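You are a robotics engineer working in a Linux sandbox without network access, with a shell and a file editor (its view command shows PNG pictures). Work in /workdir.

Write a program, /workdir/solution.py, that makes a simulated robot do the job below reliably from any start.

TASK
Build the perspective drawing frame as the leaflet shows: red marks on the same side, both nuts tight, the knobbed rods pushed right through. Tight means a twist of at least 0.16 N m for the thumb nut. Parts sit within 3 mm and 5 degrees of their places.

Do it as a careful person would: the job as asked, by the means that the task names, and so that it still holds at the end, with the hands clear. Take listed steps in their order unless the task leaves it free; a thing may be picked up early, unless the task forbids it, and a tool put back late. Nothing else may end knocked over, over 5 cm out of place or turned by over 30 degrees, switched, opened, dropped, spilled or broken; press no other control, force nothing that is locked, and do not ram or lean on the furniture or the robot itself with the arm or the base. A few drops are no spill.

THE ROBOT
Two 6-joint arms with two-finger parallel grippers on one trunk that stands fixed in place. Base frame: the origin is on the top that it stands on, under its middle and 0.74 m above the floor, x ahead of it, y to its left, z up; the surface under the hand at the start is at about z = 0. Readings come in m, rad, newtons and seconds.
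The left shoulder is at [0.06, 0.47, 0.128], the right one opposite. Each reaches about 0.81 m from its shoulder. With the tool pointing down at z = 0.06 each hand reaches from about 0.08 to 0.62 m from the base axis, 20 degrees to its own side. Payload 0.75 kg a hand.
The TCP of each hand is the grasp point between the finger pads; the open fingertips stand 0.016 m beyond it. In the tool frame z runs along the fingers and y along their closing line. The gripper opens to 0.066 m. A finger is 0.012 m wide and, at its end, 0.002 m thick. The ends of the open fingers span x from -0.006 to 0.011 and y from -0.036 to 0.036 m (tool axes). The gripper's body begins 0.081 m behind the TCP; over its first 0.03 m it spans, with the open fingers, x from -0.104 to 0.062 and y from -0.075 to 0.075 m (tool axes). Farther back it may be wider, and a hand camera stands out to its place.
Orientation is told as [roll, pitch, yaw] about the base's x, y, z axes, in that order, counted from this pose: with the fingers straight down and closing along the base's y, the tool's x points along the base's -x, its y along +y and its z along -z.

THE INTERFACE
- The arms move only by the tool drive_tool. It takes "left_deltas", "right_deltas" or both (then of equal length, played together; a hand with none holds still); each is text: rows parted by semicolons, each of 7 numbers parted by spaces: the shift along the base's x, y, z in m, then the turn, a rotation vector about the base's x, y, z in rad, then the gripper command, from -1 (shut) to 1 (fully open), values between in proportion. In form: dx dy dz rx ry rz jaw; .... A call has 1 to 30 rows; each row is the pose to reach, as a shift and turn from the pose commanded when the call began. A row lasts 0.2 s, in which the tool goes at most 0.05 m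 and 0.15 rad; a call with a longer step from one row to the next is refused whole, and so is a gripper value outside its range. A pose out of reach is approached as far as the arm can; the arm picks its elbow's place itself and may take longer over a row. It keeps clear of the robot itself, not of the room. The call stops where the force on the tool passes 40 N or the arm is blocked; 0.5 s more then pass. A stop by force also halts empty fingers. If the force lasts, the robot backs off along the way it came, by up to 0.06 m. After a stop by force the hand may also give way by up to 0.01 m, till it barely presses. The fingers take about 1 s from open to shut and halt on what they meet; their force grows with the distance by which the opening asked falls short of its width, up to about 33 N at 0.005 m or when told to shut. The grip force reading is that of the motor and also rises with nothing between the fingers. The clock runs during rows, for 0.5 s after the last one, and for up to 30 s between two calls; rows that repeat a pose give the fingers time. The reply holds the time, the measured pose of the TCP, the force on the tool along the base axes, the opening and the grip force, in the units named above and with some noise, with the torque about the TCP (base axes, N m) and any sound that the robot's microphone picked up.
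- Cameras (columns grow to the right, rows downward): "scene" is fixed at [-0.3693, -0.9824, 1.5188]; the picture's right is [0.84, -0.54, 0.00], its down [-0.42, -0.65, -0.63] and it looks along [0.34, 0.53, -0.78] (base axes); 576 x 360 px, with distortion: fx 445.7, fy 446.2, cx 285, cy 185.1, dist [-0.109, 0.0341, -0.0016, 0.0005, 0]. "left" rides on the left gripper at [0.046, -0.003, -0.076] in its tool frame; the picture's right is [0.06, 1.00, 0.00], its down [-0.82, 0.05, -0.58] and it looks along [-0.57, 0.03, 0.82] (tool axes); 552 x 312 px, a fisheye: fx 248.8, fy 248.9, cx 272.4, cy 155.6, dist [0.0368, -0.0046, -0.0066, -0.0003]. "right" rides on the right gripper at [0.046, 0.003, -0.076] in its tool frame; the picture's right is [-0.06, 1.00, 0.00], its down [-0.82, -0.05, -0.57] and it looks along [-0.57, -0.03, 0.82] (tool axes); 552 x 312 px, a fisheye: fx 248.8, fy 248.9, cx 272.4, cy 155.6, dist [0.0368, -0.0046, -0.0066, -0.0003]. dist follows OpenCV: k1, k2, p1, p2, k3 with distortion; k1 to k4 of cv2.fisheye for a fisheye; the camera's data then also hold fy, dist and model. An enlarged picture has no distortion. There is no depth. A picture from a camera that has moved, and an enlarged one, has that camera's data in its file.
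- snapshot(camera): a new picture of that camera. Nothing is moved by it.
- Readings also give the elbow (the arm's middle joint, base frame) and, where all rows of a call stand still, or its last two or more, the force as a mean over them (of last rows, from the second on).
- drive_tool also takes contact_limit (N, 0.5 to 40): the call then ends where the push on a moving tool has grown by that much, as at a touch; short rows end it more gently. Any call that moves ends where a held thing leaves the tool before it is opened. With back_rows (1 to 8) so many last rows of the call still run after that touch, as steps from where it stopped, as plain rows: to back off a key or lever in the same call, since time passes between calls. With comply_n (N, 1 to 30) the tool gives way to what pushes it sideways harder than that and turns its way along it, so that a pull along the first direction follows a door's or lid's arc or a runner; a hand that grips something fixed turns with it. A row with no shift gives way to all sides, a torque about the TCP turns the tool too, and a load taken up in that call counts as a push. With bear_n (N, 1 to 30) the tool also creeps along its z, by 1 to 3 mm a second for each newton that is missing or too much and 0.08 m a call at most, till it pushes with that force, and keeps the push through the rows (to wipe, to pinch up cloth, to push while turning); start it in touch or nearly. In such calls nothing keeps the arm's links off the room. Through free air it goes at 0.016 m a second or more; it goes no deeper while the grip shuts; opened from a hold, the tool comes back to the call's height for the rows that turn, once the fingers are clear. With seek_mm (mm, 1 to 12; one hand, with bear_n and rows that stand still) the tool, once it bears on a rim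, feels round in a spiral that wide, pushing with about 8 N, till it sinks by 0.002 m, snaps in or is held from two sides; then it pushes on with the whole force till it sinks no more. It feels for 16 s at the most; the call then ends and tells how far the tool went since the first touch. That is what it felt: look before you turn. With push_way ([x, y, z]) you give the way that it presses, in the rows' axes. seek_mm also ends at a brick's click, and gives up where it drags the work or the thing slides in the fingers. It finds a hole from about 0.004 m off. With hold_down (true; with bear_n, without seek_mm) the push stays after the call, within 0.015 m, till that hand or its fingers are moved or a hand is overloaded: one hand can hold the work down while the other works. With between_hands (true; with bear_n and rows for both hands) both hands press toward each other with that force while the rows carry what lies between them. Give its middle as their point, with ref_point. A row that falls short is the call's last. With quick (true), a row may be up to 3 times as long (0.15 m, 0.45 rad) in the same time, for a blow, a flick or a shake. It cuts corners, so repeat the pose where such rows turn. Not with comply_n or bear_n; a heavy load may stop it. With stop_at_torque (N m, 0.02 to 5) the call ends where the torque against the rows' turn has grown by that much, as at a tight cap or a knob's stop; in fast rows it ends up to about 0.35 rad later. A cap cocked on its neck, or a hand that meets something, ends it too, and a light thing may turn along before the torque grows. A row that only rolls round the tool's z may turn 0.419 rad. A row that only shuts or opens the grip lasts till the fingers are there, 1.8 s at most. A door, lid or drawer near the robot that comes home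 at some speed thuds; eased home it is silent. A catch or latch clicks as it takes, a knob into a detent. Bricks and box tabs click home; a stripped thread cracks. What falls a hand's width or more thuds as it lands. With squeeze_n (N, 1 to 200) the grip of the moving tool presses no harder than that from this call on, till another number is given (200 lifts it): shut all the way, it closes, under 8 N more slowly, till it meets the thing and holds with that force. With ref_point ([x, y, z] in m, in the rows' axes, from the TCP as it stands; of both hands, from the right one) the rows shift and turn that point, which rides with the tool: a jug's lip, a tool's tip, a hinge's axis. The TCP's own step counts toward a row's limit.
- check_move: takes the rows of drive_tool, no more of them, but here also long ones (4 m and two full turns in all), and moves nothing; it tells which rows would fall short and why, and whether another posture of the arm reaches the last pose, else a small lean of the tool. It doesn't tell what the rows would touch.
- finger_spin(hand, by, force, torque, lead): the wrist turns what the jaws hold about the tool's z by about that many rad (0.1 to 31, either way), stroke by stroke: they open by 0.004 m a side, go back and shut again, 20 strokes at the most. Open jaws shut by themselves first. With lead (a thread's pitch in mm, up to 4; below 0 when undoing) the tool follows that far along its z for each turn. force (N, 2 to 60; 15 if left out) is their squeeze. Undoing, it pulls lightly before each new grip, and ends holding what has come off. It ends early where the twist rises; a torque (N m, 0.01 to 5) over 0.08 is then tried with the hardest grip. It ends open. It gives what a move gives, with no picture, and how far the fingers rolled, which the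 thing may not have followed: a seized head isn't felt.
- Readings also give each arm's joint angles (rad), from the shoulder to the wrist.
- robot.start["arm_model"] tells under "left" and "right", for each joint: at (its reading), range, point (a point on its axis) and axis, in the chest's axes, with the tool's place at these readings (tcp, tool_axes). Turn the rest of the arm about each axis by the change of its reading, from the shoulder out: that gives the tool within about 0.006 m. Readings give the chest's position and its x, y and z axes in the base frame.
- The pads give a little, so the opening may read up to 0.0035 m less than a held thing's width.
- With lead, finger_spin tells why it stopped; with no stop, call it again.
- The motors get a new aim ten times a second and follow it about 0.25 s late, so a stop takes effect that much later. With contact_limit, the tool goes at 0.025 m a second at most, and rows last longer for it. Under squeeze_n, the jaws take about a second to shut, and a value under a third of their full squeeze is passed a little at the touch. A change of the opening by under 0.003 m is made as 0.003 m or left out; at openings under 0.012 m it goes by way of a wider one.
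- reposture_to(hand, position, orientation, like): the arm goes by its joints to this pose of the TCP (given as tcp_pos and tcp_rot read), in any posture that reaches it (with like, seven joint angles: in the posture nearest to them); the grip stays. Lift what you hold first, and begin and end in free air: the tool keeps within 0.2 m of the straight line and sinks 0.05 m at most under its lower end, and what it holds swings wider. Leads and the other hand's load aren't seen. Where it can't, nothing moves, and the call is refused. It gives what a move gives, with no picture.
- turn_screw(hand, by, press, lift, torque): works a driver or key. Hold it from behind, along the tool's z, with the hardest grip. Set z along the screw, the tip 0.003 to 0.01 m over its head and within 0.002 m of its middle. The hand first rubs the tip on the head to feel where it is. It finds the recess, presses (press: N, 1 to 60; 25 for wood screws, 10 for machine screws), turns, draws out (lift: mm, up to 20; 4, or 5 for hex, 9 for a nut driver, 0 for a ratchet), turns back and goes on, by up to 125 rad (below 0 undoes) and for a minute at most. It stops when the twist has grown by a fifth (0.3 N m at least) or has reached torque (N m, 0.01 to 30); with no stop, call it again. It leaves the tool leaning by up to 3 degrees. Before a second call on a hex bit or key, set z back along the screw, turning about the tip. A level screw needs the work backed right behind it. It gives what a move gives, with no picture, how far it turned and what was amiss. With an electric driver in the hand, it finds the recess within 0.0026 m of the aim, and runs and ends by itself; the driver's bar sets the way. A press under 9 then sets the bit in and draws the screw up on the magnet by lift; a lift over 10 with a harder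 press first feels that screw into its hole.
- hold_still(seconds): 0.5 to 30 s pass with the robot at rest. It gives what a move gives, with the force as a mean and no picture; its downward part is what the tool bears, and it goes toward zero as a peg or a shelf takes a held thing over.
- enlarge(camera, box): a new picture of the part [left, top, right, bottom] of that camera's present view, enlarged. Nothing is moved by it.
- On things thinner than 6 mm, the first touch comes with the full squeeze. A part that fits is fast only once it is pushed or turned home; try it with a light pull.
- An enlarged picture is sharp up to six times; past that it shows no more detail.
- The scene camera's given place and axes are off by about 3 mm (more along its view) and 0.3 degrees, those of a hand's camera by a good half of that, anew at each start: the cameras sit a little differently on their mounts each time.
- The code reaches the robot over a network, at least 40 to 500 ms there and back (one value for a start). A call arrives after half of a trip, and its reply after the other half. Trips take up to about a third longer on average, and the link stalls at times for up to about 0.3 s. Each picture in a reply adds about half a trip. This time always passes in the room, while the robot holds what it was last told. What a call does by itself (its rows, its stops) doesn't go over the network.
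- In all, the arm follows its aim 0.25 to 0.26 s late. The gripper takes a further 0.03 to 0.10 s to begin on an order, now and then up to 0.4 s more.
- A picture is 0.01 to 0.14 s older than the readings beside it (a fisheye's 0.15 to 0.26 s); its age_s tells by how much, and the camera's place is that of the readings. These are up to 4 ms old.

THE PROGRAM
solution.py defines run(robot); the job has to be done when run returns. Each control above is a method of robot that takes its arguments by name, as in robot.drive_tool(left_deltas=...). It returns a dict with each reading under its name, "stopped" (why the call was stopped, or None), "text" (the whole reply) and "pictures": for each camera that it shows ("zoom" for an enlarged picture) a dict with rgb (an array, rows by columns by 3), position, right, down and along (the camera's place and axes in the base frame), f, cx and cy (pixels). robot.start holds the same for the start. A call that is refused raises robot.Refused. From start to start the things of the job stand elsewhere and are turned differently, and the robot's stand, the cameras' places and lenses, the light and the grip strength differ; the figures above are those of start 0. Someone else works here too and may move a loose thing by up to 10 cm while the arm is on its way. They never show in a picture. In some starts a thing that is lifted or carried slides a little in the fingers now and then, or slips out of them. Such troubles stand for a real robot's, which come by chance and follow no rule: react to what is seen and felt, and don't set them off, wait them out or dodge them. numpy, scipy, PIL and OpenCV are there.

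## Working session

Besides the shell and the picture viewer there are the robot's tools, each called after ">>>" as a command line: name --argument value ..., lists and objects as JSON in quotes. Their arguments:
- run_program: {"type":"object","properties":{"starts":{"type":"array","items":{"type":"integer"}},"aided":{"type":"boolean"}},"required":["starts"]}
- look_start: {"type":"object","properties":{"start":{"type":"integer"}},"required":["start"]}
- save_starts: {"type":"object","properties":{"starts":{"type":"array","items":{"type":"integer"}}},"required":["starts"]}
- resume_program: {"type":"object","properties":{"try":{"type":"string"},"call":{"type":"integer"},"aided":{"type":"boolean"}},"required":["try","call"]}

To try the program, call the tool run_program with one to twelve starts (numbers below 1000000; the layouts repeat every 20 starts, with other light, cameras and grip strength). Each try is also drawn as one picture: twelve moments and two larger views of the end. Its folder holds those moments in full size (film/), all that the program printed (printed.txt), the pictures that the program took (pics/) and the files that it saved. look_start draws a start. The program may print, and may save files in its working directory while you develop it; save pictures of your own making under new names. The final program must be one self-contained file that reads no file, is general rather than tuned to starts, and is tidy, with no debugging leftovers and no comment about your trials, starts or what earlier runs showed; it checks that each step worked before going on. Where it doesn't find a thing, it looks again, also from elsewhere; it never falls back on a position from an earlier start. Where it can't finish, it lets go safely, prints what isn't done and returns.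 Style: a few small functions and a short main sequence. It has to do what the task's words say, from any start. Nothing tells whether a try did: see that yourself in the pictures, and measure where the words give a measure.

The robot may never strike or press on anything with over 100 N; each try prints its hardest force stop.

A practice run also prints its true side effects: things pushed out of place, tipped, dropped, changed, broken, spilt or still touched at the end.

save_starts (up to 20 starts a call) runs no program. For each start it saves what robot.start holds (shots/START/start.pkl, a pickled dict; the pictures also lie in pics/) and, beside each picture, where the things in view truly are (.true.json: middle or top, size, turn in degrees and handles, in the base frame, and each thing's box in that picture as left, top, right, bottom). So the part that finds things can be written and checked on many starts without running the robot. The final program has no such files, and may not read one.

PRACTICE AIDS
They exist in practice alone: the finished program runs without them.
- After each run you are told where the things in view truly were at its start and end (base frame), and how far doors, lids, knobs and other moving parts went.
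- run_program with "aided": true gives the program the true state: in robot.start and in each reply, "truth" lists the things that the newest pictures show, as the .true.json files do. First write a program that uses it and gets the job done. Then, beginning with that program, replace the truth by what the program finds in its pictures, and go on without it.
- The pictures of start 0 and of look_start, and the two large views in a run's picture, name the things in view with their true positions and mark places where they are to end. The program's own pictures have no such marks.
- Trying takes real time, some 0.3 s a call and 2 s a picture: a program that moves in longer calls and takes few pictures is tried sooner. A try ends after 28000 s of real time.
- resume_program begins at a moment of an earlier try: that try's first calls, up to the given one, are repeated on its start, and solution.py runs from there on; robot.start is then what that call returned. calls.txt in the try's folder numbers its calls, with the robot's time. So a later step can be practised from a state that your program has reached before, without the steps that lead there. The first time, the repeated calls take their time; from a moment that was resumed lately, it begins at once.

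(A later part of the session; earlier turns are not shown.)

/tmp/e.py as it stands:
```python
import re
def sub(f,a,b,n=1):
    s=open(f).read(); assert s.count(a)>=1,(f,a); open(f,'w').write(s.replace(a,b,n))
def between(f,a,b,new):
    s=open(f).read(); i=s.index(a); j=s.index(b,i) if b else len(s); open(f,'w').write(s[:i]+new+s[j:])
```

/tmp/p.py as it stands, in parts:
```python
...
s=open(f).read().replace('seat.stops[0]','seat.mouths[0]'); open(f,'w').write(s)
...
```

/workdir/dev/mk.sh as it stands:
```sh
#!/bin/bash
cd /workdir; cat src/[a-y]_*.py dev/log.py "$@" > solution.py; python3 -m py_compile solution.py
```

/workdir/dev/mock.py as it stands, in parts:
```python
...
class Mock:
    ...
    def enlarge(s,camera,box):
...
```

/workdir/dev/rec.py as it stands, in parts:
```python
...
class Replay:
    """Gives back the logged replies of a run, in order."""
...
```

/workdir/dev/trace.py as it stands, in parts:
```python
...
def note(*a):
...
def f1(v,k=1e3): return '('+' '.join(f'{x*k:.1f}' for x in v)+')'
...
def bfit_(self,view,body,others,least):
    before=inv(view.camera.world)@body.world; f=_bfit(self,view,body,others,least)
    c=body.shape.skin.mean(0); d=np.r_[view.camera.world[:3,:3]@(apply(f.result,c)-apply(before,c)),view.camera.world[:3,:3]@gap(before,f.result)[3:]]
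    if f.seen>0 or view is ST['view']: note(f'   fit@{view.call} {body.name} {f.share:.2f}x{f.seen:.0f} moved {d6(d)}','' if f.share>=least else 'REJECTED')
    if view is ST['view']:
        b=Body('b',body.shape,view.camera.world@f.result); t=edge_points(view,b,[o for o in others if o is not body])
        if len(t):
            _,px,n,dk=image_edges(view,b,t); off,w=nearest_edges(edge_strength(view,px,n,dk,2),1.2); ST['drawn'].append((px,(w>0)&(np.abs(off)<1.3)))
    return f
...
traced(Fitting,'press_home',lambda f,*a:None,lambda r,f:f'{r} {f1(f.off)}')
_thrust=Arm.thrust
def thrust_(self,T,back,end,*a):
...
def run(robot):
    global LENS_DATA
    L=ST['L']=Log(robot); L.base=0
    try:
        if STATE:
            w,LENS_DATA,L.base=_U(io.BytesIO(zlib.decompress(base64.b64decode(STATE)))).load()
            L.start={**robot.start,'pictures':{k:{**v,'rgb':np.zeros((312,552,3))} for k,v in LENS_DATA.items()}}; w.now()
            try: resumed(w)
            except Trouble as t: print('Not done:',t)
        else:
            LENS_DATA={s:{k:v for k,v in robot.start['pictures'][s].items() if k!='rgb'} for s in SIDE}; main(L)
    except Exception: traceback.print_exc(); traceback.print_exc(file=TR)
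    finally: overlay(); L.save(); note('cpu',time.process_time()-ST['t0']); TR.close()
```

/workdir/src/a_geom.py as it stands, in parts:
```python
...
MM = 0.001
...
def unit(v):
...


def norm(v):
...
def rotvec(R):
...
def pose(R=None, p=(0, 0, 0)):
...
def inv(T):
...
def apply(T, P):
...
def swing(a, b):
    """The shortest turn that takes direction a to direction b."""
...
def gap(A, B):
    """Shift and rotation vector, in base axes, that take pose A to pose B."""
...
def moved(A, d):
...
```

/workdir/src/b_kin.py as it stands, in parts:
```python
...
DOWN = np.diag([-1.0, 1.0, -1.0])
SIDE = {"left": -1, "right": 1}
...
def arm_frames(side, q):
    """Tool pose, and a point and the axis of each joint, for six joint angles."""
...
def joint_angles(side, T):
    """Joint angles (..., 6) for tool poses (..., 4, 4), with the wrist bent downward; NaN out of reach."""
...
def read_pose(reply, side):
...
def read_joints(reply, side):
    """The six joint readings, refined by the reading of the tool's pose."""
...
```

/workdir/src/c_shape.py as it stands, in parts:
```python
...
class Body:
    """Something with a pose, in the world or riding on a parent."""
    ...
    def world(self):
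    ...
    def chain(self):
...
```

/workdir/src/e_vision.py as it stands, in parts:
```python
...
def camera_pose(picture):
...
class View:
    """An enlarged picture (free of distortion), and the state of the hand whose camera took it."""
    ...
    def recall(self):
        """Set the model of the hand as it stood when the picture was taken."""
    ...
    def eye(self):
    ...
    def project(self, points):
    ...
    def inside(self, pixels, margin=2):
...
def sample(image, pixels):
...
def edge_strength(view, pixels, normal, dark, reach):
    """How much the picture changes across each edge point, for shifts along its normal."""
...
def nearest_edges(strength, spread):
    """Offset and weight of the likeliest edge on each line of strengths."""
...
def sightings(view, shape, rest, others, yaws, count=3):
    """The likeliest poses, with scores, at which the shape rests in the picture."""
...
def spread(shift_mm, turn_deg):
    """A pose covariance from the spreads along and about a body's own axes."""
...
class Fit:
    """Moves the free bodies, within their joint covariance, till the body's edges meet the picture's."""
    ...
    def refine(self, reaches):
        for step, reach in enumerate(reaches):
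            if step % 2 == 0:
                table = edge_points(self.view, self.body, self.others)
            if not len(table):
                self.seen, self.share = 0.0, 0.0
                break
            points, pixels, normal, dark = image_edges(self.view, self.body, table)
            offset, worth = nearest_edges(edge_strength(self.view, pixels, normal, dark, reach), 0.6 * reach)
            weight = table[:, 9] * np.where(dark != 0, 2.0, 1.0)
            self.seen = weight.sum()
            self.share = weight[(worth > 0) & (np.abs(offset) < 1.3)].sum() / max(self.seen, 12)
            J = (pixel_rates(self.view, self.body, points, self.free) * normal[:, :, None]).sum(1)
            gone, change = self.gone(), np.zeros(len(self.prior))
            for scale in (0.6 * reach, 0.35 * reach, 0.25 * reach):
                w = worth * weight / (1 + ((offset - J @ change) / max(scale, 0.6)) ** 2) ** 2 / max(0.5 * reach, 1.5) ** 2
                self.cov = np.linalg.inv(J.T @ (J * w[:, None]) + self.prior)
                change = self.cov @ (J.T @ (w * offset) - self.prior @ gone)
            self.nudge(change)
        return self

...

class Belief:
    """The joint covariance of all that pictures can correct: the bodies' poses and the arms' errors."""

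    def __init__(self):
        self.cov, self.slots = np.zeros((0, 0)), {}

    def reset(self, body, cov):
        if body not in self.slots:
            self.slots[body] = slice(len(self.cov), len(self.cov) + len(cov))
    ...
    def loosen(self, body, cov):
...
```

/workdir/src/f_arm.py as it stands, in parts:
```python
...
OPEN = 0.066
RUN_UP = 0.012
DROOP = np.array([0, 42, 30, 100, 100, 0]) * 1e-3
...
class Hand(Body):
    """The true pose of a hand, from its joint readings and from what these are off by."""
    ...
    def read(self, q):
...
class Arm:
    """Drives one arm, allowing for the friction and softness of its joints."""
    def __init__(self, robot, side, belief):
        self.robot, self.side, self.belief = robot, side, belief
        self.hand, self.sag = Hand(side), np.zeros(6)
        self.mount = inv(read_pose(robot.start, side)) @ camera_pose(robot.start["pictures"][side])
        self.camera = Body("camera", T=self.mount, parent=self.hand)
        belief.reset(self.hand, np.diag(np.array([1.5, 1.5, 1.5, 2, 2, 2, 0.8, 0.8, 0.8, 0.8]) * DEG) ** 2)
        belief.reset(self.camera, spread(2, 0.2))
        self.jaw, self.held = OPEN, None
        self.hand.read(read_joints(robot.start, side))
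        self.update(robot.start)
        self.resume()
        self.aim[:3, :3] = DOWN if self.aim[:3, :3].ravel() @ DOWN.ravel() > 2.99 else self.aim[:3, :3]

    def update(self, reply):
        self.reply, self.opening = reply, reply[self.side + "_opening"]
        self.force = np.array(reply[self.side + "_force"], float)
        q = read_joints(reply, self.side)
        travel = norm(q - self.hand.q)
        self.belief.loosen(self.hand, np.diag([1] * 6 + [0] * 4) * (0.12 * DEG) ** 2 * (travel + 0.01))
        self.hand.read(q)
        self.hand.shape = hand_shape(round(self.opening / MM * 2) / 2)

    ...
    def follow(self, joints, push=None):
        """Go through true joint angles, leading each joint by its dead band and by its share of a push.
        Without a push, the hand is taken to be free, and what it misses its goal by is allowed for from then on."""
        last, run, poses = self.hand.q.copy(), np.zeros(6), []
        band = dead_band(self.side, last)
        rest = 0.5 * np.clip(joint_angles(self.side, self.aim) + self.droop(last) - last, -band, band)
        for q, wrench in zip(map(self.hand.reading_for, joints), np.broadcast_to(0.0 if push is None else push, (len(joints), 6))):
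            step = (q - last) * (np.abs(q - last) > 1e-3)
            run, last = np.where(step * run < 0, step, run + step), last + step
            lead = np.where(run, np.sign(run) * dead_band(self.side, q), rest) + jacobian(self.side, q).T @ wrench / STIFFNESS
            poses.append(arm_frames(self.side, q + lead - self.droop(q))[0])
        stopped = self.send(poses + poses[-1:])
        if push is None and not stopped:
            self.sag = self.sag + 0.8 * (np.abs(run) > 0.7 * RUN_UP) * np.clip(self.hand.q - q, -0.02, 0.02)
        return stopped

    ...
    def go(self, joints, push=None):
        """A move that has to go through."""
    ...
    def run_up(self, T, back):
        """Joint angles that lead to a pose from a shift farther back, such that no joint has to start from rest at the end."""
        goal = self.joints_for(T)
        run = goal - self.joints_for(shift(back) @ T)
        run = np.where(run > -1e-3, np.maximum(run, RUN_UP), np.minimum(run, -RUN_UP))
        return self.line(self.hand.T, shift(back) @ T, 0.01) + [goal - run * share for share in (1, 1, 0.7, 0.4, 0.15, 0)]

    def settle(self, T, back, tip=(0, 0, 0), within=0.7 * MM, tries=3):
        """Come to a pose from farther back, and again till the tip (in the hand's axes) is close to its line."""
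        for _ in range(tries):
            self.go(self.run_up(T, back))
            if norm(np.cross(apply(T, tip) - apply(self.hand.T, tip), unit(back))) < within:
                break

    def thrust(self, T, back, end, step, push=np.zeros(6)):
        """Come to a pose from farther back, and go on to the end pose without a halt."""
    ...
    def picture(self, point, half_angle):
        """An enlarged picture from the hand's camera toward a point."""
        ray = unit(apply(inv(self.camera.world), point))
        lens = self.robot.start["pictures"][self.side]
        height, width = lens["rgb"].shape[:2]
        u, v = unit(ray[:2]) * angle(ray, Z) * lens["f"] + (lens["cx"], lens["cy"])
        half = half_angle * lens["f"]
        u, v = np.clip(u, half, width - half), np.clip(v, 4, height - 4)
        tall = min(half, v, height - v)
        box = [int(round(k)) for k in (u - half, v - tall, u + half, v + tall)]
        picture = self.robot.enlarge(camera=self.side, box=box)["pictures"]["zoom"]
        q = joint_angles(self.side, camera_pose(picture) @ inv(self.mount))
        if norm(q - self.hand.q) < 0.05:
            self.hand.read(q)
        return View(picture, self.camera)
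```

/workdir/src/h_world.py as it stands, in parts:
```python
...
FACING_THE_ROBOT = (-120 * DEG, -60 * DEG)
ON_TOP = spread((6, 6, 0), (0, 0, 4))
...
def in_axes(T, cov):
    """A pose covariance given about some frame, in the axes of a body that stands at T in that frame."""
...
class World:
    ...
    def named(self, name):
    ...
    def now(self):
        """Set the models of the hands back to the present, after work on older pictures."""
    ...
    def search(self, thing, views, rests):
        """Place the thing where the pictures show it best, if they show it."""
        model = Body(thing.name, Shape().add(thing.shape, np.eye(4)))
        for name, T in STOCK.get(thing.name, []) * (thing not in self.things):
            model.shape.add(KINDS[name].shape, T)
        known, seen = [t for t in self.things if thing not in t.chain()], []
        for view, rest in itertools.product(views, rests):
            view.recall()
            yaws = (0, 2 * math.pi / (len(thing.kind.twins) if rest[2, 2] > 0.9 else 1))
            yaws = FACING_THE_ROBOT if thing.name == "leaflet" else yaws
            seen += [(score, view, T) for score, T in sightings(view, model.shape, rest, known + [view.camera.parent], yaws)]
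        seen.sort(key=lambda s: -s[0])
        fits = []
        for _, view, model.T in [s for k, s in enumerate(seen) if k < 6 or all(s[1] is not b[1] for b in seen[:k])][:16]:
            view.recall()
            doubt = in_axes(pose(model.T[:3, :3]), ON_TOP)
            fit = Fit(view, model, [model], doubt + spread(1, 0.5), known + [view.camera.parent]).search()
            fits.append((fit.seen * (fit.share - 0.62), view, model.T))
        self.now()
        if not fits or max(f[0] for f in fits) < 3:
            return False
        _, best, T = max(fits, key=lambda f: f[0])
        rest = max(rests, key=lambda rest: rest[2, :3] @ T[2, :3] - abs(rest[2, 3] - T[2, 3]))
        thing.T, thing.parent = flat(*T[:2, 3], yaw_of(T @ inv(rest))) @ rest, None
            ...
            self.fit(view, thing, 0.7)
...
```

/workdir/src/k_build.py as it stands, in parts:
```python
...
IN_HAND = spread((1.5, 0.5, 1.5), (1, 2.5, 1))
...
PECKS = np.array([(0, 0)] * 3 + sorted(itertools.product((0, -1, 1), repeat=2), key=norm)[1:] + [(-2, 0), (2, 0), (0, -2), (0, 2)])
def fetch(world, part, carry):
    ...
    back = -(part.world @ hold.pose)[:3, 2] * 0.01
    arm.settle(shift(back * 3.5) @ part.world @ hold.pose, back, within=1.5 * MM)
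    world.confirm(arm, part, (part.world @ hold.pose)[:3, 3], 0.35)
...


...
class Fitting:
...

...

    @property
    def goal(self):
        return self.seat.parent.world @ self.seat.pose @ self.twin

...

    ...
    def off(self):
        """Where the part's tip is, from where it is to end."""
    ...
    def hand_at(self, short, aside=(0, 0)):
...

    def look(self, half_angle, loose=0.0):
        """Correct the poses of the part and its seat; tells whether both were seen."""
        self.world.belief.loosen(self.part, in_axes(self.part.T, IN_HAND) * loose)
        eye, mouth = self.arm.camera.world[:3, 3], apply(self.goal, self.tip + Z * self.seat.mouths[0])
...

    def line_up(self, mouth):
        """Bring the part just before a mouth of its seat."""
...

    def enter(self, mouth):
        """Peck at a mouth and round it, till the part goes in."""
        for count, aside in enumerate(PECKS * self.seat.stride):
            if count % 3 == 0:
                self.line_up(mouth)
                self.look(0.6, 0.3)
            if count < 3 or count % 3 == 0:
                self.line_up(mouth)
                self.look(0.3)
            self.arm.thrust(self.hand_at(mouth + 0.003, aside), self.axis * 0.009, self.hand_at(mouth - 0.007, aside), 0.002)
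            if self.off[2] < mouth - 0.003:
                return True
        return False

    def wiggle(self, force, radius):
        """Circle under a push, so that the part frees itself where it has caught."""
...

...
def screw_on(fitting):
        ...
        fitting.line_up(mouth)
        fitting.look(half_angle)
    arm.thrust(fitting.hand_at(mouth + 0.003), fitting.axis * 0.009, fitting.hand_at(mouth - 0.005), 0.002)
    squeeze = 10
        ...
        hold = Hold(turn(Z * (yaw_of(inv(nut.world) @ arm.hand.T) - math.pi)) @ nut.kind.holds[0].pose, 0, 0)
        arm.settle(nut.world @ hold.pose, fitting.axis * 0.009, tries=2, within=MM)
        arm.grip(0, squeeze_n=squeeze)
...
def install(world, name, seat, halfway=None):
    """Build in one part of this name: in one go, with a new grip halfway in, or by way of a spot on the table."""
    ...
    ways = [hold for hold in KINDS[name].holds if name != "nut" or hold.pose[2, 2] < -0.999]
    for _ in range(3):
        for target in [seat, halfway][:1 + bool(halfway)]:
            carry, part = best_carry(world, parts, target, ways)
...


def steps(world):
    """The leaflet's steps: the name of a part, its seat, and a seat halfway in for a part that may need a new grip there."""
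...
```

>>> run_program --starts '[5,11]' --aided true

```text
start 5: the program ran to its end; ended at 437 s after 180 calls; force stops 0; side effects: none; picture: runs/018_start5/film.png
truly, at the start (base frame, m): weighted base board middle [0.342, 0.003, 0.019], turned -91.0 degrees; drilled upright middle [0.354, 0.362, 0.09], turned -98.0 degrees; drilled upright middle [0.345, 0.297, 0.09], turned -98.0 degrees; plain grid rod middle [0.283, 0.375, 0.085], turned -98.0 degrees; plain grid rod middle [0.277, 0.33, 0.085], turned -98.0 degrees; plain grid rod middle [0.271, 0.286, 0.085], turned -98.0 degrees; sight post middle [0.212, 0.254, 0.031], turned 94.0 degrees; peep sight middle [0.266, 0.238, 0.043], turned -98.0 degrees; knobbed grid rod middle [0.325, -0.323, 0.02], turned 171.0 degrees; knobbed grid rod middle [0.374, -0.33, 0.02], turned 171.0 degrees; head rail middle [0.169, -0.274, 0.008], turned -75.0 degrees; thumb nut middle [0.372, -0.174, 0.009], turned 70.0 degrees; thumb nut middle [0.456, -0.153, 0.009], turned 141.0 degrees; drilled stand middle [0.31, 0.297, 0.015], turned -98.0 degrees; notched rest middle [0.35, -0.323, 0.012], turned -98.0 degrees; leaflet middle [0.656, 0.005, 0.133], turned -90.0 degrees
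truly, at the end (base frame, m): weighted base board middle [0.342, 0.003, 0.019], turned -91.0 degrees; drilled upright middle [0.354, 0.362, 0.09], turned -98.0 degrees; drilled upright middle [0.345, 0.297, 0.09], turned -98.0 degrees; plain grid rod middle [0.283, 0.375, 0.085], turned -98.0 degrees; plain grid rod middle [0.277, 0.33, 0.085], turned -98.0 degrees; plain grid rod middle [0.271, 0.286, 0.085], turned -98.0 degrees; sight post middle [0.212, 0.254, 0.031], turned 94.0 degrees; peep sight middle [0.266, 0.238, 0.043], turned -98.0 degrees; knobbed grid rod middle [0.325, -0.323, 0.02], turned 171.0 degrees; knobbed grid rod middle [0.374, -0.33, 0.02], turned 171.0 degrees; head rail middle [0.169, -0.274, 0.008], turned -75.0 degrees; thumb nut middle [0.372, -0.174, 0.009], turned 70.0 degrees; drilled stand middle [0.31, 0.297, 0.015], turned -98.0 degrees; notched rest middle [0.35, -0.323, 0.012], turned -98.0 degrees
l A std [1.1 1.3 2.9 3.5 2.3 2.2] mean*way [-0.7  2.  -1.  -3.6 -1.   0.5] tip [9. 9. 9.]
l B std [2.6 1.9 3.8 3.  4.5 3.8] mean*way [-0.7 -0.4 -0.2 -2.5  1.4 -3.5] tip [ 6.  7. 11.]
l C std [1.8 1.8 2.7 1.7 2.3 3.1] mean*way [ 0.2  0.4  0.8 -2.5  2.1 -1.3] tip [8. 9. 7.]
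l D std [1.7 1.6 3.9 1.9 2.6 3.4] mean*way [-0.9  0.1  0.3 -1.6  1.2  2.1] tip [6. 9. 9.]
l E std [1.3 1.7 3.7 2.2 2.8 2.8] mean*way [-1.  -0.4  1.1 -2.2  2.7  1.5] tip [7. 4. 6.]
l F std [2.5 3.1 4.2 1.9 4.2 4.5] mean*way [ 1.1  0.8  0.3 -2.9  2.3  2. ] tip [ 8.  8. 12.]
l G std [1.7 2.5 2.2 2.6 2.1 2.4] mean*way [ 0.1  0.  -0.  -3.4  1.2  0.6] tip [8. 5. 9.]
l H std [1.6 2.9 2.6 3.1 1.8 2.6] mean*way [-0.1  0.5  0.9 -3.   3.3 -1.8] tip [4. 5. 7.]
[ 18.  18.  32.  18. -38.  18.] [5.  9.9 7.  1.5 1.5 4. ]
r A std [1.3 2.3 2.9 1.7 3.  2.4] mean*way [-1.5 -2.   2.7  1.4  3.7 -6.2] tip [5. 4. 4.]
r B std [1.8 3.2 4.7 1.4 3.8 2.1] mean*way [ 1.4 -3.5  3.8  1.5  3.2 -4.5] tip [6. 9. 7.]
r C std [1.6 2.4 3.6 1.2 2.4 2.3] mean*way [-0.7 -2.2  2.7  0.7  3.  -5.7] tip [7. 5. 8.]
r D std [1.9 2.6 3.  1.6 2.1 2.6] mean*way [-0.8 -2.5  3.3  2.5  3.4 -7.8] tip [7. 6. 5.]
r E std [0.7 3.2 4.8 2.3 3.4 2.4] mean*way [-0.2 -2.2  3.6  1.3  4.  -7.5] tip [7. 6. 6.]
r F std [1.5 2.5 4.7 1.9 3.2 2.5] mean*way [ 0.2 -2.5  4.2  2.2  3.7 -8.7] tip [7. 7. 8.]
r G std [1.  2.3 3.1 1.3 2.3 1.7] mean*way [-0.7 -0.2  3.   2.3  3.1 -7.5] tip [4. 5. 6.]
r H std [1.6 2.7 3.8 1.6 4.  2.1] mean*way [-0.7 -3.5  5.2  2.1  4.3 -7.6] tip [8. 3. 5.]
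[ 18.  18.  39.  18. -40.  18.] [ 5.  10.1  7.   1.5  1.5  4. ]

start 11: the program ran to its end; ended at 422 s after 180 calls; force stops 0; side effects: none; picture: runs/018_start11/film.png
truly, at the start (base frame, m): weighted base board middle [0.238, 0.032, 0.019], turned -104.0 degrees; drilled upright middle [0.316, 0.365, 0.09], turned -89.0 degrees; drilled upright middle [0.318, 0.3, 0.09], turned -89.0 degrees; plain grid rod middle [0.244, 0.366, 0.085], turned -89.0 degrees; plain grid rod middle [0.245, 0.321, 0.085], turned -89.0 degrees; plain grid rod middle [0.246, 0.276, 0.085], turned -89.0 degrees; sight post middle [0.245, 0.43, 0.031], turned 161.0 degrees; peep sight middle [0.249, 0.228, 0.043], turned -89.0 degrees; knobbed grid rod middle [0.339, -0.29, 0.02], turned -179.0 degrees; knobbed grid rod middle [0.389, -0.289, 0.02], turned -179.0 degrees; head rail middle [0.189, -0.325, 0.008], turned 104.0 degrees; thumb nut middle [0.418, -0.053, 0.009], turned 118.0 degrees; thumb nut middle [0.469, -0.167, 0.009], turned -167.0 degrees; drilled stand middle [0.283, 0.294, 0.015], turned -89.0 degrees; leaflet middle [0.56, 0.119, 0.133], turned -91.0 degrees; notched rest middle [0.364, -0.286, 0.012], turned -88.0 degrees
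truly, at the end (base frame, m): weighted base board middle [0.238, 0.032, 0.019], turned -104.0 degrees; drilled upright middle [0.316, 0.365, 0.09], turned -89.0 degrees; drilled upright middle [0.318, 0.3, 0.09], turned -89.0 degrees; plain grid rod middle [0.244, 0.366, 0.085], turned -89.0 degrees; plain grid rod middle [0.245, 0.321, 0.085], turned -89.0 degrees; plain grid rod middle [0.246, 0.276, 0.085], turned -89.0 degrees; sight post middle [0.245, 0.43, 0.031], turned 161.0 degrees; peep sight middle [0.249, 0.228, 0.043], turned -89.0 degrees; knobbed grid rod middle [0.339, -0.29, 0.02], turned -179.0 degrees; knobbed grid rod middle [0.389, -0.289, 0.02], turned -179.0 degrees; head rail middle [0.189, -0.325, 0.008], turned 104.0 degrees; thumb nut middle [0.418, -0.053, 0.009], turned 118.0 degrees; thumb nut middle [0.469, -0.167, 0.009], turned -167.0 degrees; drilled stand middle [0.283, 0.294, 0.015], turned -89.0 degrees; notched rest middle [0.364, -0.286, 0.012], turned -88.0 degrees
l A std [1.2 1.  3.2 2.  4.1 2.4] mean*way [ 1.1 -0.9 -1.5 -5.3 -0.2  5.1] tip [ 3.  3. 10.]
l B std [1.4 2.1 4.1 2.  4.  2.6] mean*way [ 1.7 -1.6  0.3 -2.8  3.3  4.7] tip [8. 5. 7.]
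l C std [1.4 1.9 2.5 2.  3.3 1.3] mean*way [ 1.  -1.8 -1.5 -3.3 -0.6  4.3] tip [10.  6.  7.]
l D std [1.7 2.3 3.4 2.5 1.8 2.5] mean*way [-0.2 -1.  -3.4 -1.1 -3.  -2.6] tip [ 6. 11.  7.]
l E std [1.3 2.  2.2 1.9 2.7 2. ] mean*way [-0.3  0.6 -3.9 -4.  -2.2 -2.1] tip [6. 5. 6.]
l F std [3.2 4.8 5.7 2.3 3.2 4.1] mean*way [ 0.4  0.4 -5.  -1.4 -3.   0.6] tip [10. 11. 12.]
l G std [1.7 2.  2.1 2.7 1.7 3.1] mean*way [-2.  -0.1 -2.7 -0.5 -0.4  0.5] tip [4. 5. 6.]
l H std [1.1 3.1 5.4 1.3 4.3 2. ] mean*way [ 0.9 -0.4 -3.9 -4.6 -2.2  3.2] tip [4. 6. 6.]
[ 18.  18.  32.  18. -38.  18.] [5.  9.9 7.  1.5 1.5 4. ]
r A std [1.5 1.2 1.7 1.5 2.1 2.4] mean*way [ 1.8 -0.  -0.2  4.2  0.4 -3.6] tip [3. 5. 7.]
r B std [2.1 2.3 3.  2.  2.6 3. ] mean*way [ 0.7 -0.3  0.1  5.6  0.1 -7.1] tip [7. 7. 4.]
r C std [1.8 2.1 4.1 1.9 2.9 3.7] mean*way [ 2.5  1.5 -3.   5.2 -2.6 -4.3] tip [7. 4. 8.]
r D std [2.5 2.5 3.9 1.9 3.7 3. ] mean*way [ 1.8 -1.1  1.2  6.8  0.8 -8.1] tip [ 7.  6. 10.]
r E std [1.7 2.6 3.5 0.7 2.8 2.7] mean*way [ 1.5  0.8 -0.6  5.   0.9 -6.2] tip [5. 4. 4.]
r F std [1.4 4.  5.2 1.8 3.  2.8] mean*way [ 1.8  1.3 -3.3  4.8 -1.6 -6.9] tip [10.  5.  7.]
r G std [1.4 1.8 2.9 2.3 2.7 2. ] mean*way [ 2.  -2.8 -1.7  4.8 -1.9 -7.2] tip [4. 4. 4.]
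r H std [1.2 3.2 4.3 1.9 2.2 3.1] mean*way [ 3.5  2.2 -2.8  5.7 -0.4 -3.4] tip [8. 6. 6.]
[ 18.  18.  39.  18. -40.  18.] [ 5.  10.1  7.   1.5  1.5  4. ]
```

```bash
cd /workdir && cat > dev/q1.py <<'EOF'
from rec import *
def load(run):
    R=Replay(run); B=Belief(); arms={k:Arm(R,k,B) for k in SIDE}; out={k:[] for k in SIDE}
    for n,kw,d in R.log[1:]:
        for k,a in arms.items():
            if k+'_deltas' in kw:
                rows=np.array([[float(x) for x in r.split()] for r in kw[k+'_deltas'].split(';')]); a.aim=moved(a.aim,rows[-1,:6])
                T=read_pose(d,k); out[k].append(np.r_[a.aim[:3,3],rotvec(a.aim[:3,:3]@DOWN),rows[-1,:6],gap(a.aim,T),joint_angles(k,a.aim),read_joints(d,k),d['time']])
    return {k:np.array(v) for k,v in out.items()}
for run in ('018_start5','018_start11'):
    for k,A in load(run).items():
        A=A[1:89].reshape(8,11,-1)[:,1:]; r=A[...,12:18]-A[...,12:18].mean(1,keepdims=True); r=r.reshape(-1,6)*1e3; A2=A.reshape(80,-1)
        print(run,k,'std',r.std(0),'lag1',[round(np.corrcoef(r[1:,i],r[:-1,i])[0,1],2) for i in range(6)])
        for name,cols in (('abs',range(0,3)),('delta',range(6,9))):
            best=[]
            for i,c in enumerate(cols):
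                per=np.geomspace(0.5e-3,8e-3,300); s=np.abs(np.exp(2j*np.pi*A2[:,c][None]/per[:,None])@r[:,i])/len(r)/r[:,i].std(); best.append((round(per[s.argmax()]*1e3,2),round(s.max(),2)))
            print('   ',name,best)
        if run.endswith('11'): print(np.corrcoef(r.T))
EOF
cd dev; OMP_NUM_THREADS=1 python3 q1.py 2>&1 | sed 's/np.float64//g'
```

```text
018_start5 left std [0.62 0.66 0.87 1.97 2.11 1.84] lag1 [(0.1), (0.06), (0.07), (-0.09), (0.07), (-0.23)]
    abs [((0.7), (0.17)), ((1.88), (0.23)), ((1.03), (0.23))]
    delta [((1.1), (0.17)), ((0.91), (0.17)), ((0.53), (0.16))]
018_start5 right std [0.57 0.57 0.63 1.73 1.97 1.81] lag1 [(-0.02), (0.04), (-0.07), (-0.4), (-0.27), (0.01)]
    abs [((0.61), (0.22)), ((0.92), (0.18)), ((0.66), (0.24))]
    delta [((4.5), (0.17)), ((0.51), (0.2)), ((0.54), (0.12))]
018_start11 left std [0.66 0.66 0.75 2.08 1.74 1.59] lag1 [(0.0), (-0.07), (0.0), (-0.15), (0.01), (-0.23)]
    abs [((2.23), (0.26)), ((0.5), (0.17)), ((3.25), (0.13))]
    delta [((0.73), (0.14)), ((1.2), (0.12)), ((0.67), (0.15))]
[[ 1.   -0.14 -0.02 -0.02 -0.05  0.04]
 [-0.14  1.   -0.04 -0.02 -0.03 -0.01]
 [-0.02 -0.04  1.   -0.06 -0.13 -0.01]
 [-0.02 -0.02 -0.06  1.    0.08 -0.1 ]
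 [-0.05 -0.03 -0.13  0.08  1.    0.17]
 [ 0.04 -0.01 -0.01 -0.1   0.17  1.  ]]
018_start11 right std [0.65 0.57 0.66 2.03 1.81 2.21] lag1 [(-0.09), (-0.1), (-0.06), (-0.31), (-0.03), (0.02)]
    abs [((0.67), (0.13)), ((0.92), (0.17)), ((1.88), (0.15))]
    delta [((1.3), (0.18)), ((0.74), (0.22)), ((2.78), (0.17))]
[[ 1.    0.05 -0.1  -0.09  0.09  0.09]
 [ 0.05  1.   -0.08 -0.21 -0.15  0.08]
 [-0.1  -0.08  1.    0.22 -0.15  0.05]
 [-0.09 -0.21  0.22  1.   -0.01  0.03]
 [ 0.09 -0.15 -0.15 -0.01  1.   -0.16]
 [ 0.09  0.08  0.05  0.03 -0.16  1.  ]]
```

```bash
cd /workdir && cat > dev/q2.py <<'EOF'
from rec import *
for run in sys.argv[1:]:
    R=Replay(run); B=Belief(); arms={k:Arm(R,k,B) for k in SIDE}; out={k:[] for k in SIDE}; last=R.start
    for n,kw,d in R.log[1:]:
        if n=='enlarge':
            k=kw['camera']; a=arms[k]; Tp=camera_pose(d['pictures']['zoom'])@inv(a.mount); Tr=read_pose(last,k); Tq=arm_frames(k,np.delete(last[k+'_joint angles'],2))[0]; Tf=arm_frames(k,read_joints(last,k))[0]
            out[k].append([gap(np.eye(4),inv(Tp)@T)*1e3 for T in (Tr,Tq,Tf)])
        else: last=d
    for k,v in out.items():
        v=np.array(v)
        for i,n in enumerate(('pose','joints','fused')): print(run,k,n,'mean',v[:,i].mean(0),'std',v[:,i].std(0))
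print({k:v for k,v in R.log[5][2].items() if k not in('truth','text')}); print([ (k,v) for k,v in next(d for n,kw,d in R.log if n=='enlarge').items() if k not in ('truth',)]); print(R.start['pictures']['left'].keys(), {k:v for k,v in R.start['pictures']['left'].items() if k!='rgb'})
EOF
cd dev; OMP_NUM_THREADS=1 python3 q2.py 017_start5 017_start11 2>&1 | cut -c1-1100
```

```text
017_start5 left pose mean [-0.91  0.07  0.1  -0.95 -2.18  0.85] std [0.28 0.22 0.23 0.89 0.91 0.67]
017_start5 left joints mean [-1.09  0.24  0.29 -0.87 -1.46  1.88] std [0.32 0.45 0.44 0.93 1.13 0.85]
017_start5 left fused mean [-1.03  0.14  0.14 -0.69 -1.43  1.77] std [0.27 0.27 0.24 0.67 0.91 0.59]
017_start5 right pose mean [ 0.93  0.15  0.05  0.04  0.42 -0.52] std [0.59 0.39 0.15 1.07 0.48 0.53]
017_start5 right joints mean [ 0.6   0.2   0.11 -0.09  1.   -1.38] std [0.59 0.27 0.46 1.17 0.89 0.87]
017_start5 right fused mean [ 0.78  0.14  0.05 -0.01  1.28 -1.08] std [0.59 0.31 0.2  1.22 0.42 0.58]
017_start11 left pose mean [ 0.47  0.05 -0.09 -0.07  1.41 -1.07] std [0.23 0.28 0.16 1.21 1.21 0.59]
017_start11 left joints mean [ 0.37  0.07  0.01  0.31  2.08 -0.14] std [0.37 0.5  0.44 1.12 1.49 0.93]
017_start11 left fused mean [ 0.4   0.07 -0.07  0.21  2.18 -0.3 ] std [0.22 0.36 0.18 0.9  1.11 0.6 ]
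017_start11 right pose mean [ 0.38 -0.57  0.15  0.82  0.38  1.21] std [0.58 0.44 0.25 1.17 1.3  0.4 ]
017_start11 right joints mean [ 0.22 -0.56  0.28  0.46  1.54  0.51] std [0.82 0.71 0.48 1.4  1.11 0.73]
017_start11 right fused mean [ 0.31 -0.57  0.17  0.3   1.54  0.56] std [0.7  0.53 0.29 0.94 0.87 0.65]
{'stopped': None, 'time': 15.7, 'left_tcp_pos': [0.1212, 0.2497, 0.2903], 'left_tcp_rot': [-0.002, 0.0, -1.224], 'left_force': [1.2, -3.3, 2.3], 'left_torque': [0.0, 0.02, 0.05], 'left_opening': 0.0659, 'left_grasp_force': 0.0, 'left_joint angles': [1.299, -0.408, 0.0, 1.768, 0.002, 1.782, 0.073], 'left_elbow': [0.0431, 0.5319, 0.4269], 'right_tcp_pos': [0.1996, -0.42, 0.2911], 'right_tcp_rot': [0.007, -0.003, 0.007], 'right_force': [1.0, 1.9, 1.5], 'right_torque': [-0.02, -0.01, -0.03], 'right_opening': 0.0659, 'right_grasp_force': 0.0, 'right_joint angles': [0.335, -0.667, 0.0, 1.934, 0.007, 1.871, 0.33], 'right_elbow': [-0.0711, -0.5161, 0.4009], "left joints allow a turn about the tool's z of": [3.142, -2.967], 'chest position': [-0.0002, 0.0001, 0.1279], 'chest axes': [[1.0, 0.0, 0.0], [0.0, 1.0, 0.0], [0.0, 0.0, 1.0]], 'pictures': {}}
[('stopped', None), ('text', '1.41 times; it has an f, cx and cy of its own'), ('1.41 times; it has an f, cx and cy of its own', ''), ('pictures', {'zoom': {'position': array([0.1 , 0.29, 0.37]), 'right': array([ 0.92,  0.4 , -0.  ]), 'down': array([ 0.33, -0.75,  0.58]), 'along': array([ 0.23, -0.53, -0.82]), 'f': 350.9, 'cx': 275.6, 'cy': 482.8, 'age_s': 0.208, 'file': '/workdir/runs/017_start11/pics/008_zoom.png'}})]
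dict_keys(['position', 'right', 'down', 'along', 'f', 'cx', 'cy', 'fy', 'dist', 'model', 'age_s', 'rgb']) {'position': array([0.32, 0.2 , 0.3 ]), 'right': array([-0.06,  1.  ,  0.01]), 'down': array([0.83, 0.04, 0.56]), 'along': array([ 0.56,  0.04, -0.83]), 'f': 248.8, 'cx': 272.4, 'cy': 155.6, 'fy': 248.9, 'dist': array([ 0.04, -0.  , -0.01, -0.  ]), 'model': 'fisheye', 'age_s': 0.21}
```

```bash
cd /workdir && cat > dev/q3.py <<'EOF'
from rec import *
np.set_printoptions(precision=2,suppress=True,linewidth=200)
ref={}
for run in sys.argv[1:]:
    R=Replay(run); out={k:[] for k in SIDE}; last=R.start; rows={k:[] for k in SIDE}
    for k in SIDE:
        m=inv(read_pose(R.start,k))@camera_pose(R.start['pictures'][k]); ref.setdefault(k,m); out[k].append(gap(ref[k],m))
    for n,kw,d in R.log[1:]:
        if n=='enlarge':
            k=kw['camera']; Tr=read_pose(last,k); m=inv(Tr)@camera_pose(d['pictures']['zoom']); out[k].append(gap(ref[k],m)); rows[k].append((Tr,m))
        else: last=d
    for k,v in out.items():
        v=np.array(v)*1e3; print(run,k,'start',v[0],'mean',v[1:].mean(0),'std',v[1:].std(0))
        A=np.vstack([np.hstack([np.eye(3),T[:3,:3].T]) for T,m in rows[k]]); b=v[1:,:3].ravel(); x=np.linalg.lstsq(A,b,rcond=None)[0]; print('     tool+base offset',x,'res',(A@x-b).reshape(-1,3).std(0))
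print(ref['left'][:3,3]*1e3,ref['right'][:3,3]*1e3)
EOF
cd dev; OMP_NUM_THREADS=1 python3 q3.py 017_start5 017_start11 017_start10 2>&1 | cut -c1-200
```

```text
017_start5 left start [0. 0. 0. 0. 0. 0.] mean [ 0.74 -0.03 -0.21  0.95  2.18 -0.85] std [0.24 0.21 0.24 0.89 0.91 0.67]
     tool+base offset [ 0.35 -0.28 -0.72  0.25  0.4  -0.58] res [0.15 0.16 0.21]
017_start5 right start [0. 0. 0. 0. 0. 0.] mean [-0.9  -0.13 -0.03 -0.04 -0.42  0.52] std [0.61 0.32 0.14 1.07 0.48 0.53]
     tool+base offset [-0.67 -0.79 -1.04 -0.46  0.82 -1.03] res [0.18 0.07 0.14]
017_start11 left start [ 0.83 -0.39 -0.35  2.69  2.29 -2.58] mean [ 0.47 -0.39 -0.19  2.75  0.88 -1.5 ] std [0.18 0.24 0.15 1.21 1.21 0.59]
     tool+base offset [ 0.38 -0.25 -0.74 -0.24 -0.06 -0.56] res [0.15 0.17 0.15]
017_start11 right start [-0.2  -1.5   0.1   1.19  2.52  1.52] mean [-0.54 -1.05 -0.03  0.37  2.14  0.31] std [0.5  0.37 0.22 1.17 1.3  0.4 ]
     tool+base offset [-0.72 -0.86  0.16 -0.21 -0.63  0.16] res [0.12 0.13 0.17]
017_start10 left start [ 0.46 -0.4  -0.2  -0.09 -0.1  -1.88] mean [ 0.25 -0.33 -0.17  1.19  1.61 -1.42] std [0.29 0.27 0.16 1.05 1.39 0.62]
     tool+base offset [ 0.39 -0.25 -0.61  0.05 -0.32 -0.45] res [0.18 0.2  0.17]
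017_start10 right start [-1.43 -0.92  0.15 -0.97  0.96 -0.33] mean [-0.92 -1.36 -0.02  0.    0.29  0.13] std [0.55 0.26 0.21 0.97 0.85 0.61]
     tool+base offset [-0.69 -0.71  0.56  0.83 -0.34  0.58] res [0.17 0.18 0.19]
[ 46.05  -2.53 -75.61] [ 47.08   3.58 -76.  ]
```

```bash
cd /workdir && cat dev/x1.py; cat runs/016_start5/printed.txt | cut -c1-200 | head -50
```

```text
def run(robot):
    L=Log(robot); W=World(L); a=W.arms[0]; a.rise(0.29); W.travel(a,overhead('left',0.25,0.12,0,0))
    def series(name,seq,**o):
        P=read_pose(L.last,'left'); C=P; out=[]
        for rows in seq:
            r=L.drive_tool(left_deltas=text([(*d,1) for d in rows]),**o); C=moved(C,rows[-1]); out.append(gap(C,read_pose(r,'left'))*1e3)
        print(name); print(np.array(out).T)
    series('warm',[[np.array([-6,4,-6,0,0,0])*1e-3]])
    w=np.array([0,0,0,2,2,2])*1e-3
    series('rot2',[[w]]*10); series('rot-6',[[-3*w]]*8)
    v=np.array([3,-3,6,0,0,0])*1e-3
    series('updown',[[v*2],[-v*2]]*5)
    series('mixed',[[(v+2*w)*2],[-(v+2*w)*2]]*5)
    series('mixed3',[[(v+2*w)*1.5,(v+2*w)*2,(v+2*w)*2],[-(v+2*w)*1.5,-(v+2*w)*2,-(v+2*w)*2]]*5)
    L.save()
warm
[[ 0.3]
 [ 0.5]
 [ 0.6]
 [-3. ]
 [ 2. ]
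 [ 2. ]]
rot2
[[ -0.3  -0.4  -1.3  -1.3  -1.6  -2.2  -2.4  -2.7  -2.7  -2.7]
 [  0.    0.2   2.1   2.1   1.7   2.7   3.2   3.1   3.1   3. ]
 [ -0.5  -0.3  -0.3  -0.2  -0.1   0.9   1.7   2.5   2.6   2.7]
 [ -2.   -4.    3.    1.   -3.   -2.1  -2.1  -4.   -6.   -8. ]
 [ -2.   -4.   -1.   -2.9  -5.   -3.9  -4.9  -7.9  -9.9 -11.9]
 [ -4.   -6.   -7.   -9.   -5.   -7.   -9.   -2.   -4.   -6. ]]
rot-6
[[ 0.   1.2  2.1  2.2  2.3  2.9  2.4  3. ]
 [-0.1 -2.3 -2.8 -3.3 -2.8 -2.8 -2.9 -3. ]
 [ 0.1 -0.6 -1.7 -2.9 -3.  -3.3 -2.8 -3. ]
 [ 6.   2.1  6.1  3.1 11.1  8.1  9.1 10.9]
 [ 6.   7.9  7.9 10.9 14.9 12.  14.  10.1]
 [ 6.   8.  12.   9.8 15.9 12.7  6.5 12.4]]
updown
[[ -4.4  -1.5  -5.3  -1.4  -5.4  -1.1  -5.7  -1.3  -5.5  -0.6]
 [  3.2  -0.2   2.3  -0.2   2.4  -0.9   2.   -1.2   1.9  -1.8]
 [  2.7   0.7   1.6   0.6   3.    0.7   2.4   1.    2.4   0.6]
 [ -5.    1.   -5.1   1.   -5.1  -1.   -8.   -3.   -8.   -2.9]
 [ -1.9  -0.   -2.9  -0.   -2.9   0.   -1.8   0.1  -1.8   2.1]
 [ -6.2  -9.   -7.2  -9.   -9.2  -9.   -9.3 -11.1  -9.3 -11.1]]
mixed
[[-5.   0.1 -5.1 -1.1 -6.  -0.7 -4.8 -0.5 -4.7  0.2]
 [ 3.6  0.2  4.1  0.8  4.8  1.3  4.   2.2  4.6  1.7]
 [ 2.  -0.5  2.2  0.8  2.1  1.6  3.8  0.5  1.7  0.1]
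 [-6.   2.9 -5.  -0.  -5.9  3.  -7.9  2.1 -7.9  3. ]
 [-8.1 -2.1 -8.1 -0.  -6.1 -0.1 -5.   1.9 -6.  -0.1]
 [-5.9  2.1 -5.9  2.  -5.9  2.1 -4.   4.1 -2.   5.1]]
mixed3
[[ -4.   -0.4  -4.4  -0.8  -5.    0.   -4.7  -0.1  -4.8  -0.1]
 [  2.9   0.3   2.4   0.3   3.    0.3   2.7  -0.6   3.2   0.2]
 [  2.2   0.1   2.7  -0.3   1.9   0.1   2.1  -0.6   2.4  -0.5]
 [ -9.   -5.   -9.   -5.  -10.   -2.1 -12.   -3.   -9.   -7.1]
 [ -8.    0.1 -10.   -1.9  -8.   -3.9  -6.9   0.1  -6.   -3.8]
 [ -7.    1.8  -6.    0.8  -8.1   0.9  -8.1   0.9  -7.    0.8]]
```

```bash
cd /workdir && head -4 runs/017_start5/calls.txt | cut -c1-120; sed -n '129,132p' runs/017_start5/calls.txt | cut -c1-120; ls runs/017_start5/state* runs/017_start11/state*
cat > dev/rs.sh <<'EOF'
#!/bin/bash
# rs.sh run state [scripts]: build a solution that resumes at that state
cd /workdir; d=$(ls -d runs/$1* | head -1); f=$(printf "$d/state%04d.b64" $2); shift 2
echo "STATE='$(cat $f)'" > /tmp/state.py; dev/mk.sh dev/trace.py /tmp/state.py "$@"
EOF
chmod +x dev/rs.sh
cat > /tmp/p.py <<'EOF'
exec(open('/workdir/dev/e.py').read())
f='src/f_arm.py'
sub(f,"self.hand, self.sag = Hand(side), np.zeros(6)","self.hand, self.sag, self.sag_doubt = Hand(side), np.zeros(6), 1.0")
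sub(f,'''        self.hand.read(q)
        self.hand.shape''','''        self.sag_doubt += 10 * travel
        self.hand.read(q)
        self.hand.shape''')
sub(f,'''            self.sag = self.sag + 0.8 * (np.abs(run) > 0.7 * RUN_UP) * np.clip(self.hand.q - q, -0.02, 0.02)
''','''            gain = self.sag_doubt / (self.sag_doubt + 1)
            self.sag = self.sag + gain * (np.abs(run) > 0.7 * RUN_UP) * np.clip(self.hand.q - q, -0.02, 0.02)
            self.sag_doubt = gain + 0.2
''')
sub(f,"RUN_UP = 0.012","RUN_UP = 0.014")
sub(f,"for share in (1, 1, 0.7, 0.4, 0.15, 0)]","for share in (1, 1, 0.65, 0.3, 0.1, 0)]")
sub(f,"tip=(0, 0, 0), within=0.7 * MM, tries=3):","tip=(0, 0, 0)):")
sub(f,'''        for _ in range(tries):
            self.go(self.run_up''','''        for _ in range(3):
            self.go(self.run_up''')
sub(f,"< within:","< 1.6 * MM:")
between(f,'''        picture = self.robot.enlarge''',None,'''        return View(self.robot.enlarge(camera=self.side, box=box)["pictures"]["zoom"], self.camera)
''')
sub(f,'''inv(read_pose(robot.start, side)) @ camera_pose(robot.start["pictures"][side])
        self.camera = Body("camera", T=self.mount, parent=self.hand)''','''inv(read_pose(robot.start, side)) @ camera_pose(robot.start["pictures"][side])
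        self.camera = Body("camera", T=mount, parent=self.hand)''')
sub(f,"self.mount = inv","mount = inv")
for f in ('src/j_board.py','src/k_build.py'):
    s=open(f).read().replace(', within=1.5 * MM','').replace(', tries=2, within=MM',''); open(f,'w').write(s)
f='src/e_vision.py'
sub(f,"            self.share = weight[(worth > 0) & (np.abs(offset) < 1.3)].sum() / max(self.seen, 12)\n","""            close = np.clip(0.3 * MM * self.view.f / np.linalg.norm(points - self.view.eye, axis=1), 1.3, 2.4)
            self.share = weight[(worth > 0) & (np.abs(offset) < close)].sum() / max(self.seen, 12)
""")
sub(f,'''class Belief:''','''def swing_to_tip(view, rod, pivot):
    """Swing a rod that points away from the camera about a pivot, till its tip is where its colour ends in the picture."""
    along = np.linspace(0.06, -0.06, 400)
    line = apply(rod.world, along[:, None] * Z)
    colour = sample(view.tone, view.project(line)[:, None])[:, 0] * (0.3, 1, 1)
    unlike = np.linalg.norm(colour - np.median(colour[:80], axis=0), axis=1)
    level = np.median(unlike[-120:]) / 2
    if level > 0.06 and view.inside(view.project(line[[0, -1]])).all():
        ray = unit(line[np.argmax(np.cumsum(np.sign(level - unlike)))] - view.eye)
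        axis, rim = rod.world[:3, 2], apply(rod.world, 5 * MM * Z)
        rim = rim + 2.5 * MM * unit(np.cross(axis, np.cross(view.eye - rim, axis)))
        R = swing(rim - pivot, view.eye + ray * ((rim - view.eye) @ ray) - pivot)
        rod.T = inv(rod.parent.world) @ pose(R, pivot - R @ pivot) @ rod.world


class Belief:''')
f='src/h_world.py'
between(f,"        seen.sort(key","        self.now()\n        if not fits",'''        fits = []
        for _, _, view, model.T in sorted(seen, key=lambda s: s[:2]):
            view.recall()
            doubt = in_axes(pose(model.T[:3, :3]), ON_TOP)
            fit = Fit(view, model, [model], doubt + spread(1, 0.5), known + [view.camera.parent]).search()
            fits.append((fit.seen * (fit.share - 0.62), view, model.T))
            if len(fits) >= len(views) and max(f[0] for f in fits) > 10:
                break
''')
between(f,"        for view, rest in itertools.product(views, rests):","        fits = []",'''        for view in views:
            view.recall()
            spots = [spot for rest in rests for spot in sightings(view, model.shape, rest, known + [view.camera.parent], thing.yaws(rest))]
            seen += [(rank, -score, view, T) for rank, (score, T) in enumerate(sorted(spots, key=lambda s: -s[0]))]
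''')
sub(f,'''    @property
    def middle(self):''','''    def yaws(self, rest):
        """The range of turns on the table that covers all the ways in which it can look."""
        return FACING_THE_ROBOT if self.name == "leaflet" else (0, 2 * math.pi / (len(self.kind.twins) if rest[2, 2] > 0.9 else 1))

    @property
    def middle(self):''')
f='src/k_build.py'
between(f,"        self.world.belief.loosen(self.part, in_axes(self.part.T, IN_HAND) * loose)","    def line_up",'''        eye, grip, mouth = self.arm.camera.world[:3, 3], self.arm.hand.T[:3, 3], apply(self.goal, self.tip + Z * self.seat.mouths[0])
        view = self.arm.picture(eye + unit(mouth - eye) + unit(grip - eye) * (half_angle > 0.4), half_angle)
        marks = self.seat.parent.chain()[::-1] + [thing for thing in self.world.named("upright") if thing.built]
        found = [self.world.fit(view, mark).share >= 0.6 for mark in dict.fromkeys(marks)]
        if "rod" in self.part.name and self.off[2] > self.seat.mouths[0]:
            self.world.belief.loosen(self.part, in_axes(self.part.T, IN_HAND) * loose)
            self.world.fit(view, self.part)
            swing_to_tip(view, self.part, grip)
        self.world.belief.loosen(self.part, in_axes(self.part.T, IN_HAND) * loose)
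        return self.world.fit(view, self.part).share >= 0.6 and any(found)

''')
sub(f,"def look(self, half_angle, loose=0.0):","def look(self, half_angle, loose):")
between(f,"        for count, aside in enumerate(PECKS","    def wiggle",'''        for count, aside in enumerate(PECKS * self.seat.stride):
            for half_angle, loose in ((0.6, 0.3), (0.3, 0.05)) if count % 4 == 0 else ((0.35, 0.5),):
                self.line_up(mouth)
                self.look(half_angle, loose)
            self.arm.thrust(self.hand_at(mouth + 0.003, aside), self.axis * 0.009, self.hand_at(mouth - 0.005, aside), 0.002)
            if self.off[2] < mouth - 0.002:
                return True
        return False

''')
sub(f,"        fitting.look(half_angle)\n","        fitting.look(half_angle, 0.1)\n")
f='dev/trace.py'
sub(f,"_thrust=Arm.thrust",'''_stt=swing_to_tip
def swing_to_tip(view,rod,pivot):
    a=rod.world; _stt(view,rod,pivot); note('   tip swung',f1(rod.world[:3,3]-a[:3,3]))
_thrust=Arm.thrust''')
sub(f,"w.now()\n","[setattr(a,'sag_doubt',getattr(a,'sag_doubt',1.0)) for a in w.arms]; w.now()\n")
sub(f,"off,w=nearest_edges(edge_strength(view,px,n,dk,2),1.2); ST['drawn'].append((px,(w>0)&(np.abs(off)<1.3)))","off,w=nearest_edges(edge_strength(view,px,n,dk,2),1.2); ST['drawn'].append((px,(w>0)&(np.abs(off)<1.5)))")
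EOF
python3 /tmp/p.py && dev/rs.sh 017_start5 130
```

```text
1 1.8 s drive_tool
2 3.7 s drive_tool
3 10.4 s drive_tool
4 11.4 s drive_tool
129 309.0 s drive_tool
130 311.4 s drive_tool
131 317.5 s drive_tool
132 317.7 s enlarge
runs/017_start11/state0041.b64
runs/017_start11/state0065.b64
runs/017_start11/state0087.b64
runs/017_start11/state0111.b64
runs/017_start11/state0134.b64
runs/017_start11/state0157.b64
runs/017_start11/state0186.b64
runs/017_start5/state0055.b64
runs/017_start5/state0089.b64
runs/017_start5/state0130.b64
```

```bash
cd /workdir && cat > dev/rs.py <<'EOF'
"""rs.py run:state ... [scripts]: build a solution that resumes at those states"""
import sys,glob,subprocess,os
os.chdir('/workdir'); S={}
for a in sys.argv[1:]:
    if ':' in a:
        run,n=a.split(':'); d=glob.glob(f'runs/{run}*')[0]
        t=[float(l.split()[1]) for l in open(d+'/calls.txt') if l.split()[0]==n][0]; S[t]=open(f'{d}/state{int(n):04d}.b64').read(); print(os.path.basename(d),n,t)
open('/tmp/state.py','w').write(f'STATE={S!r}\n')
subprocess.run(['dev/mk.sh','dev/trace.py','/tmp/state.py']+[a for a in sys.argv[1:] if ':' not in a])
EOF
rm dev/rs.sh; sed -i "s/base64.b64decode(STATE)/base64.b64decode(STATE[min(STATE,key=lambda t:abs(t-robot.start['time']))])/" dev/trace.py
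cat > dev/v2.py <<'EOF'
def resumed(w):
    k=sum(t.built for t in w.things); stop=5 if k<5 else 99
    for step in itertools.islice(steps(w),k,stop): install(w,*step)
EOF
python3 dev/rs.py 017_start5:130 017_start11:186 dev/v2.py
```

```text
017_start5 130 311.4
017_start11 186 418.6
```

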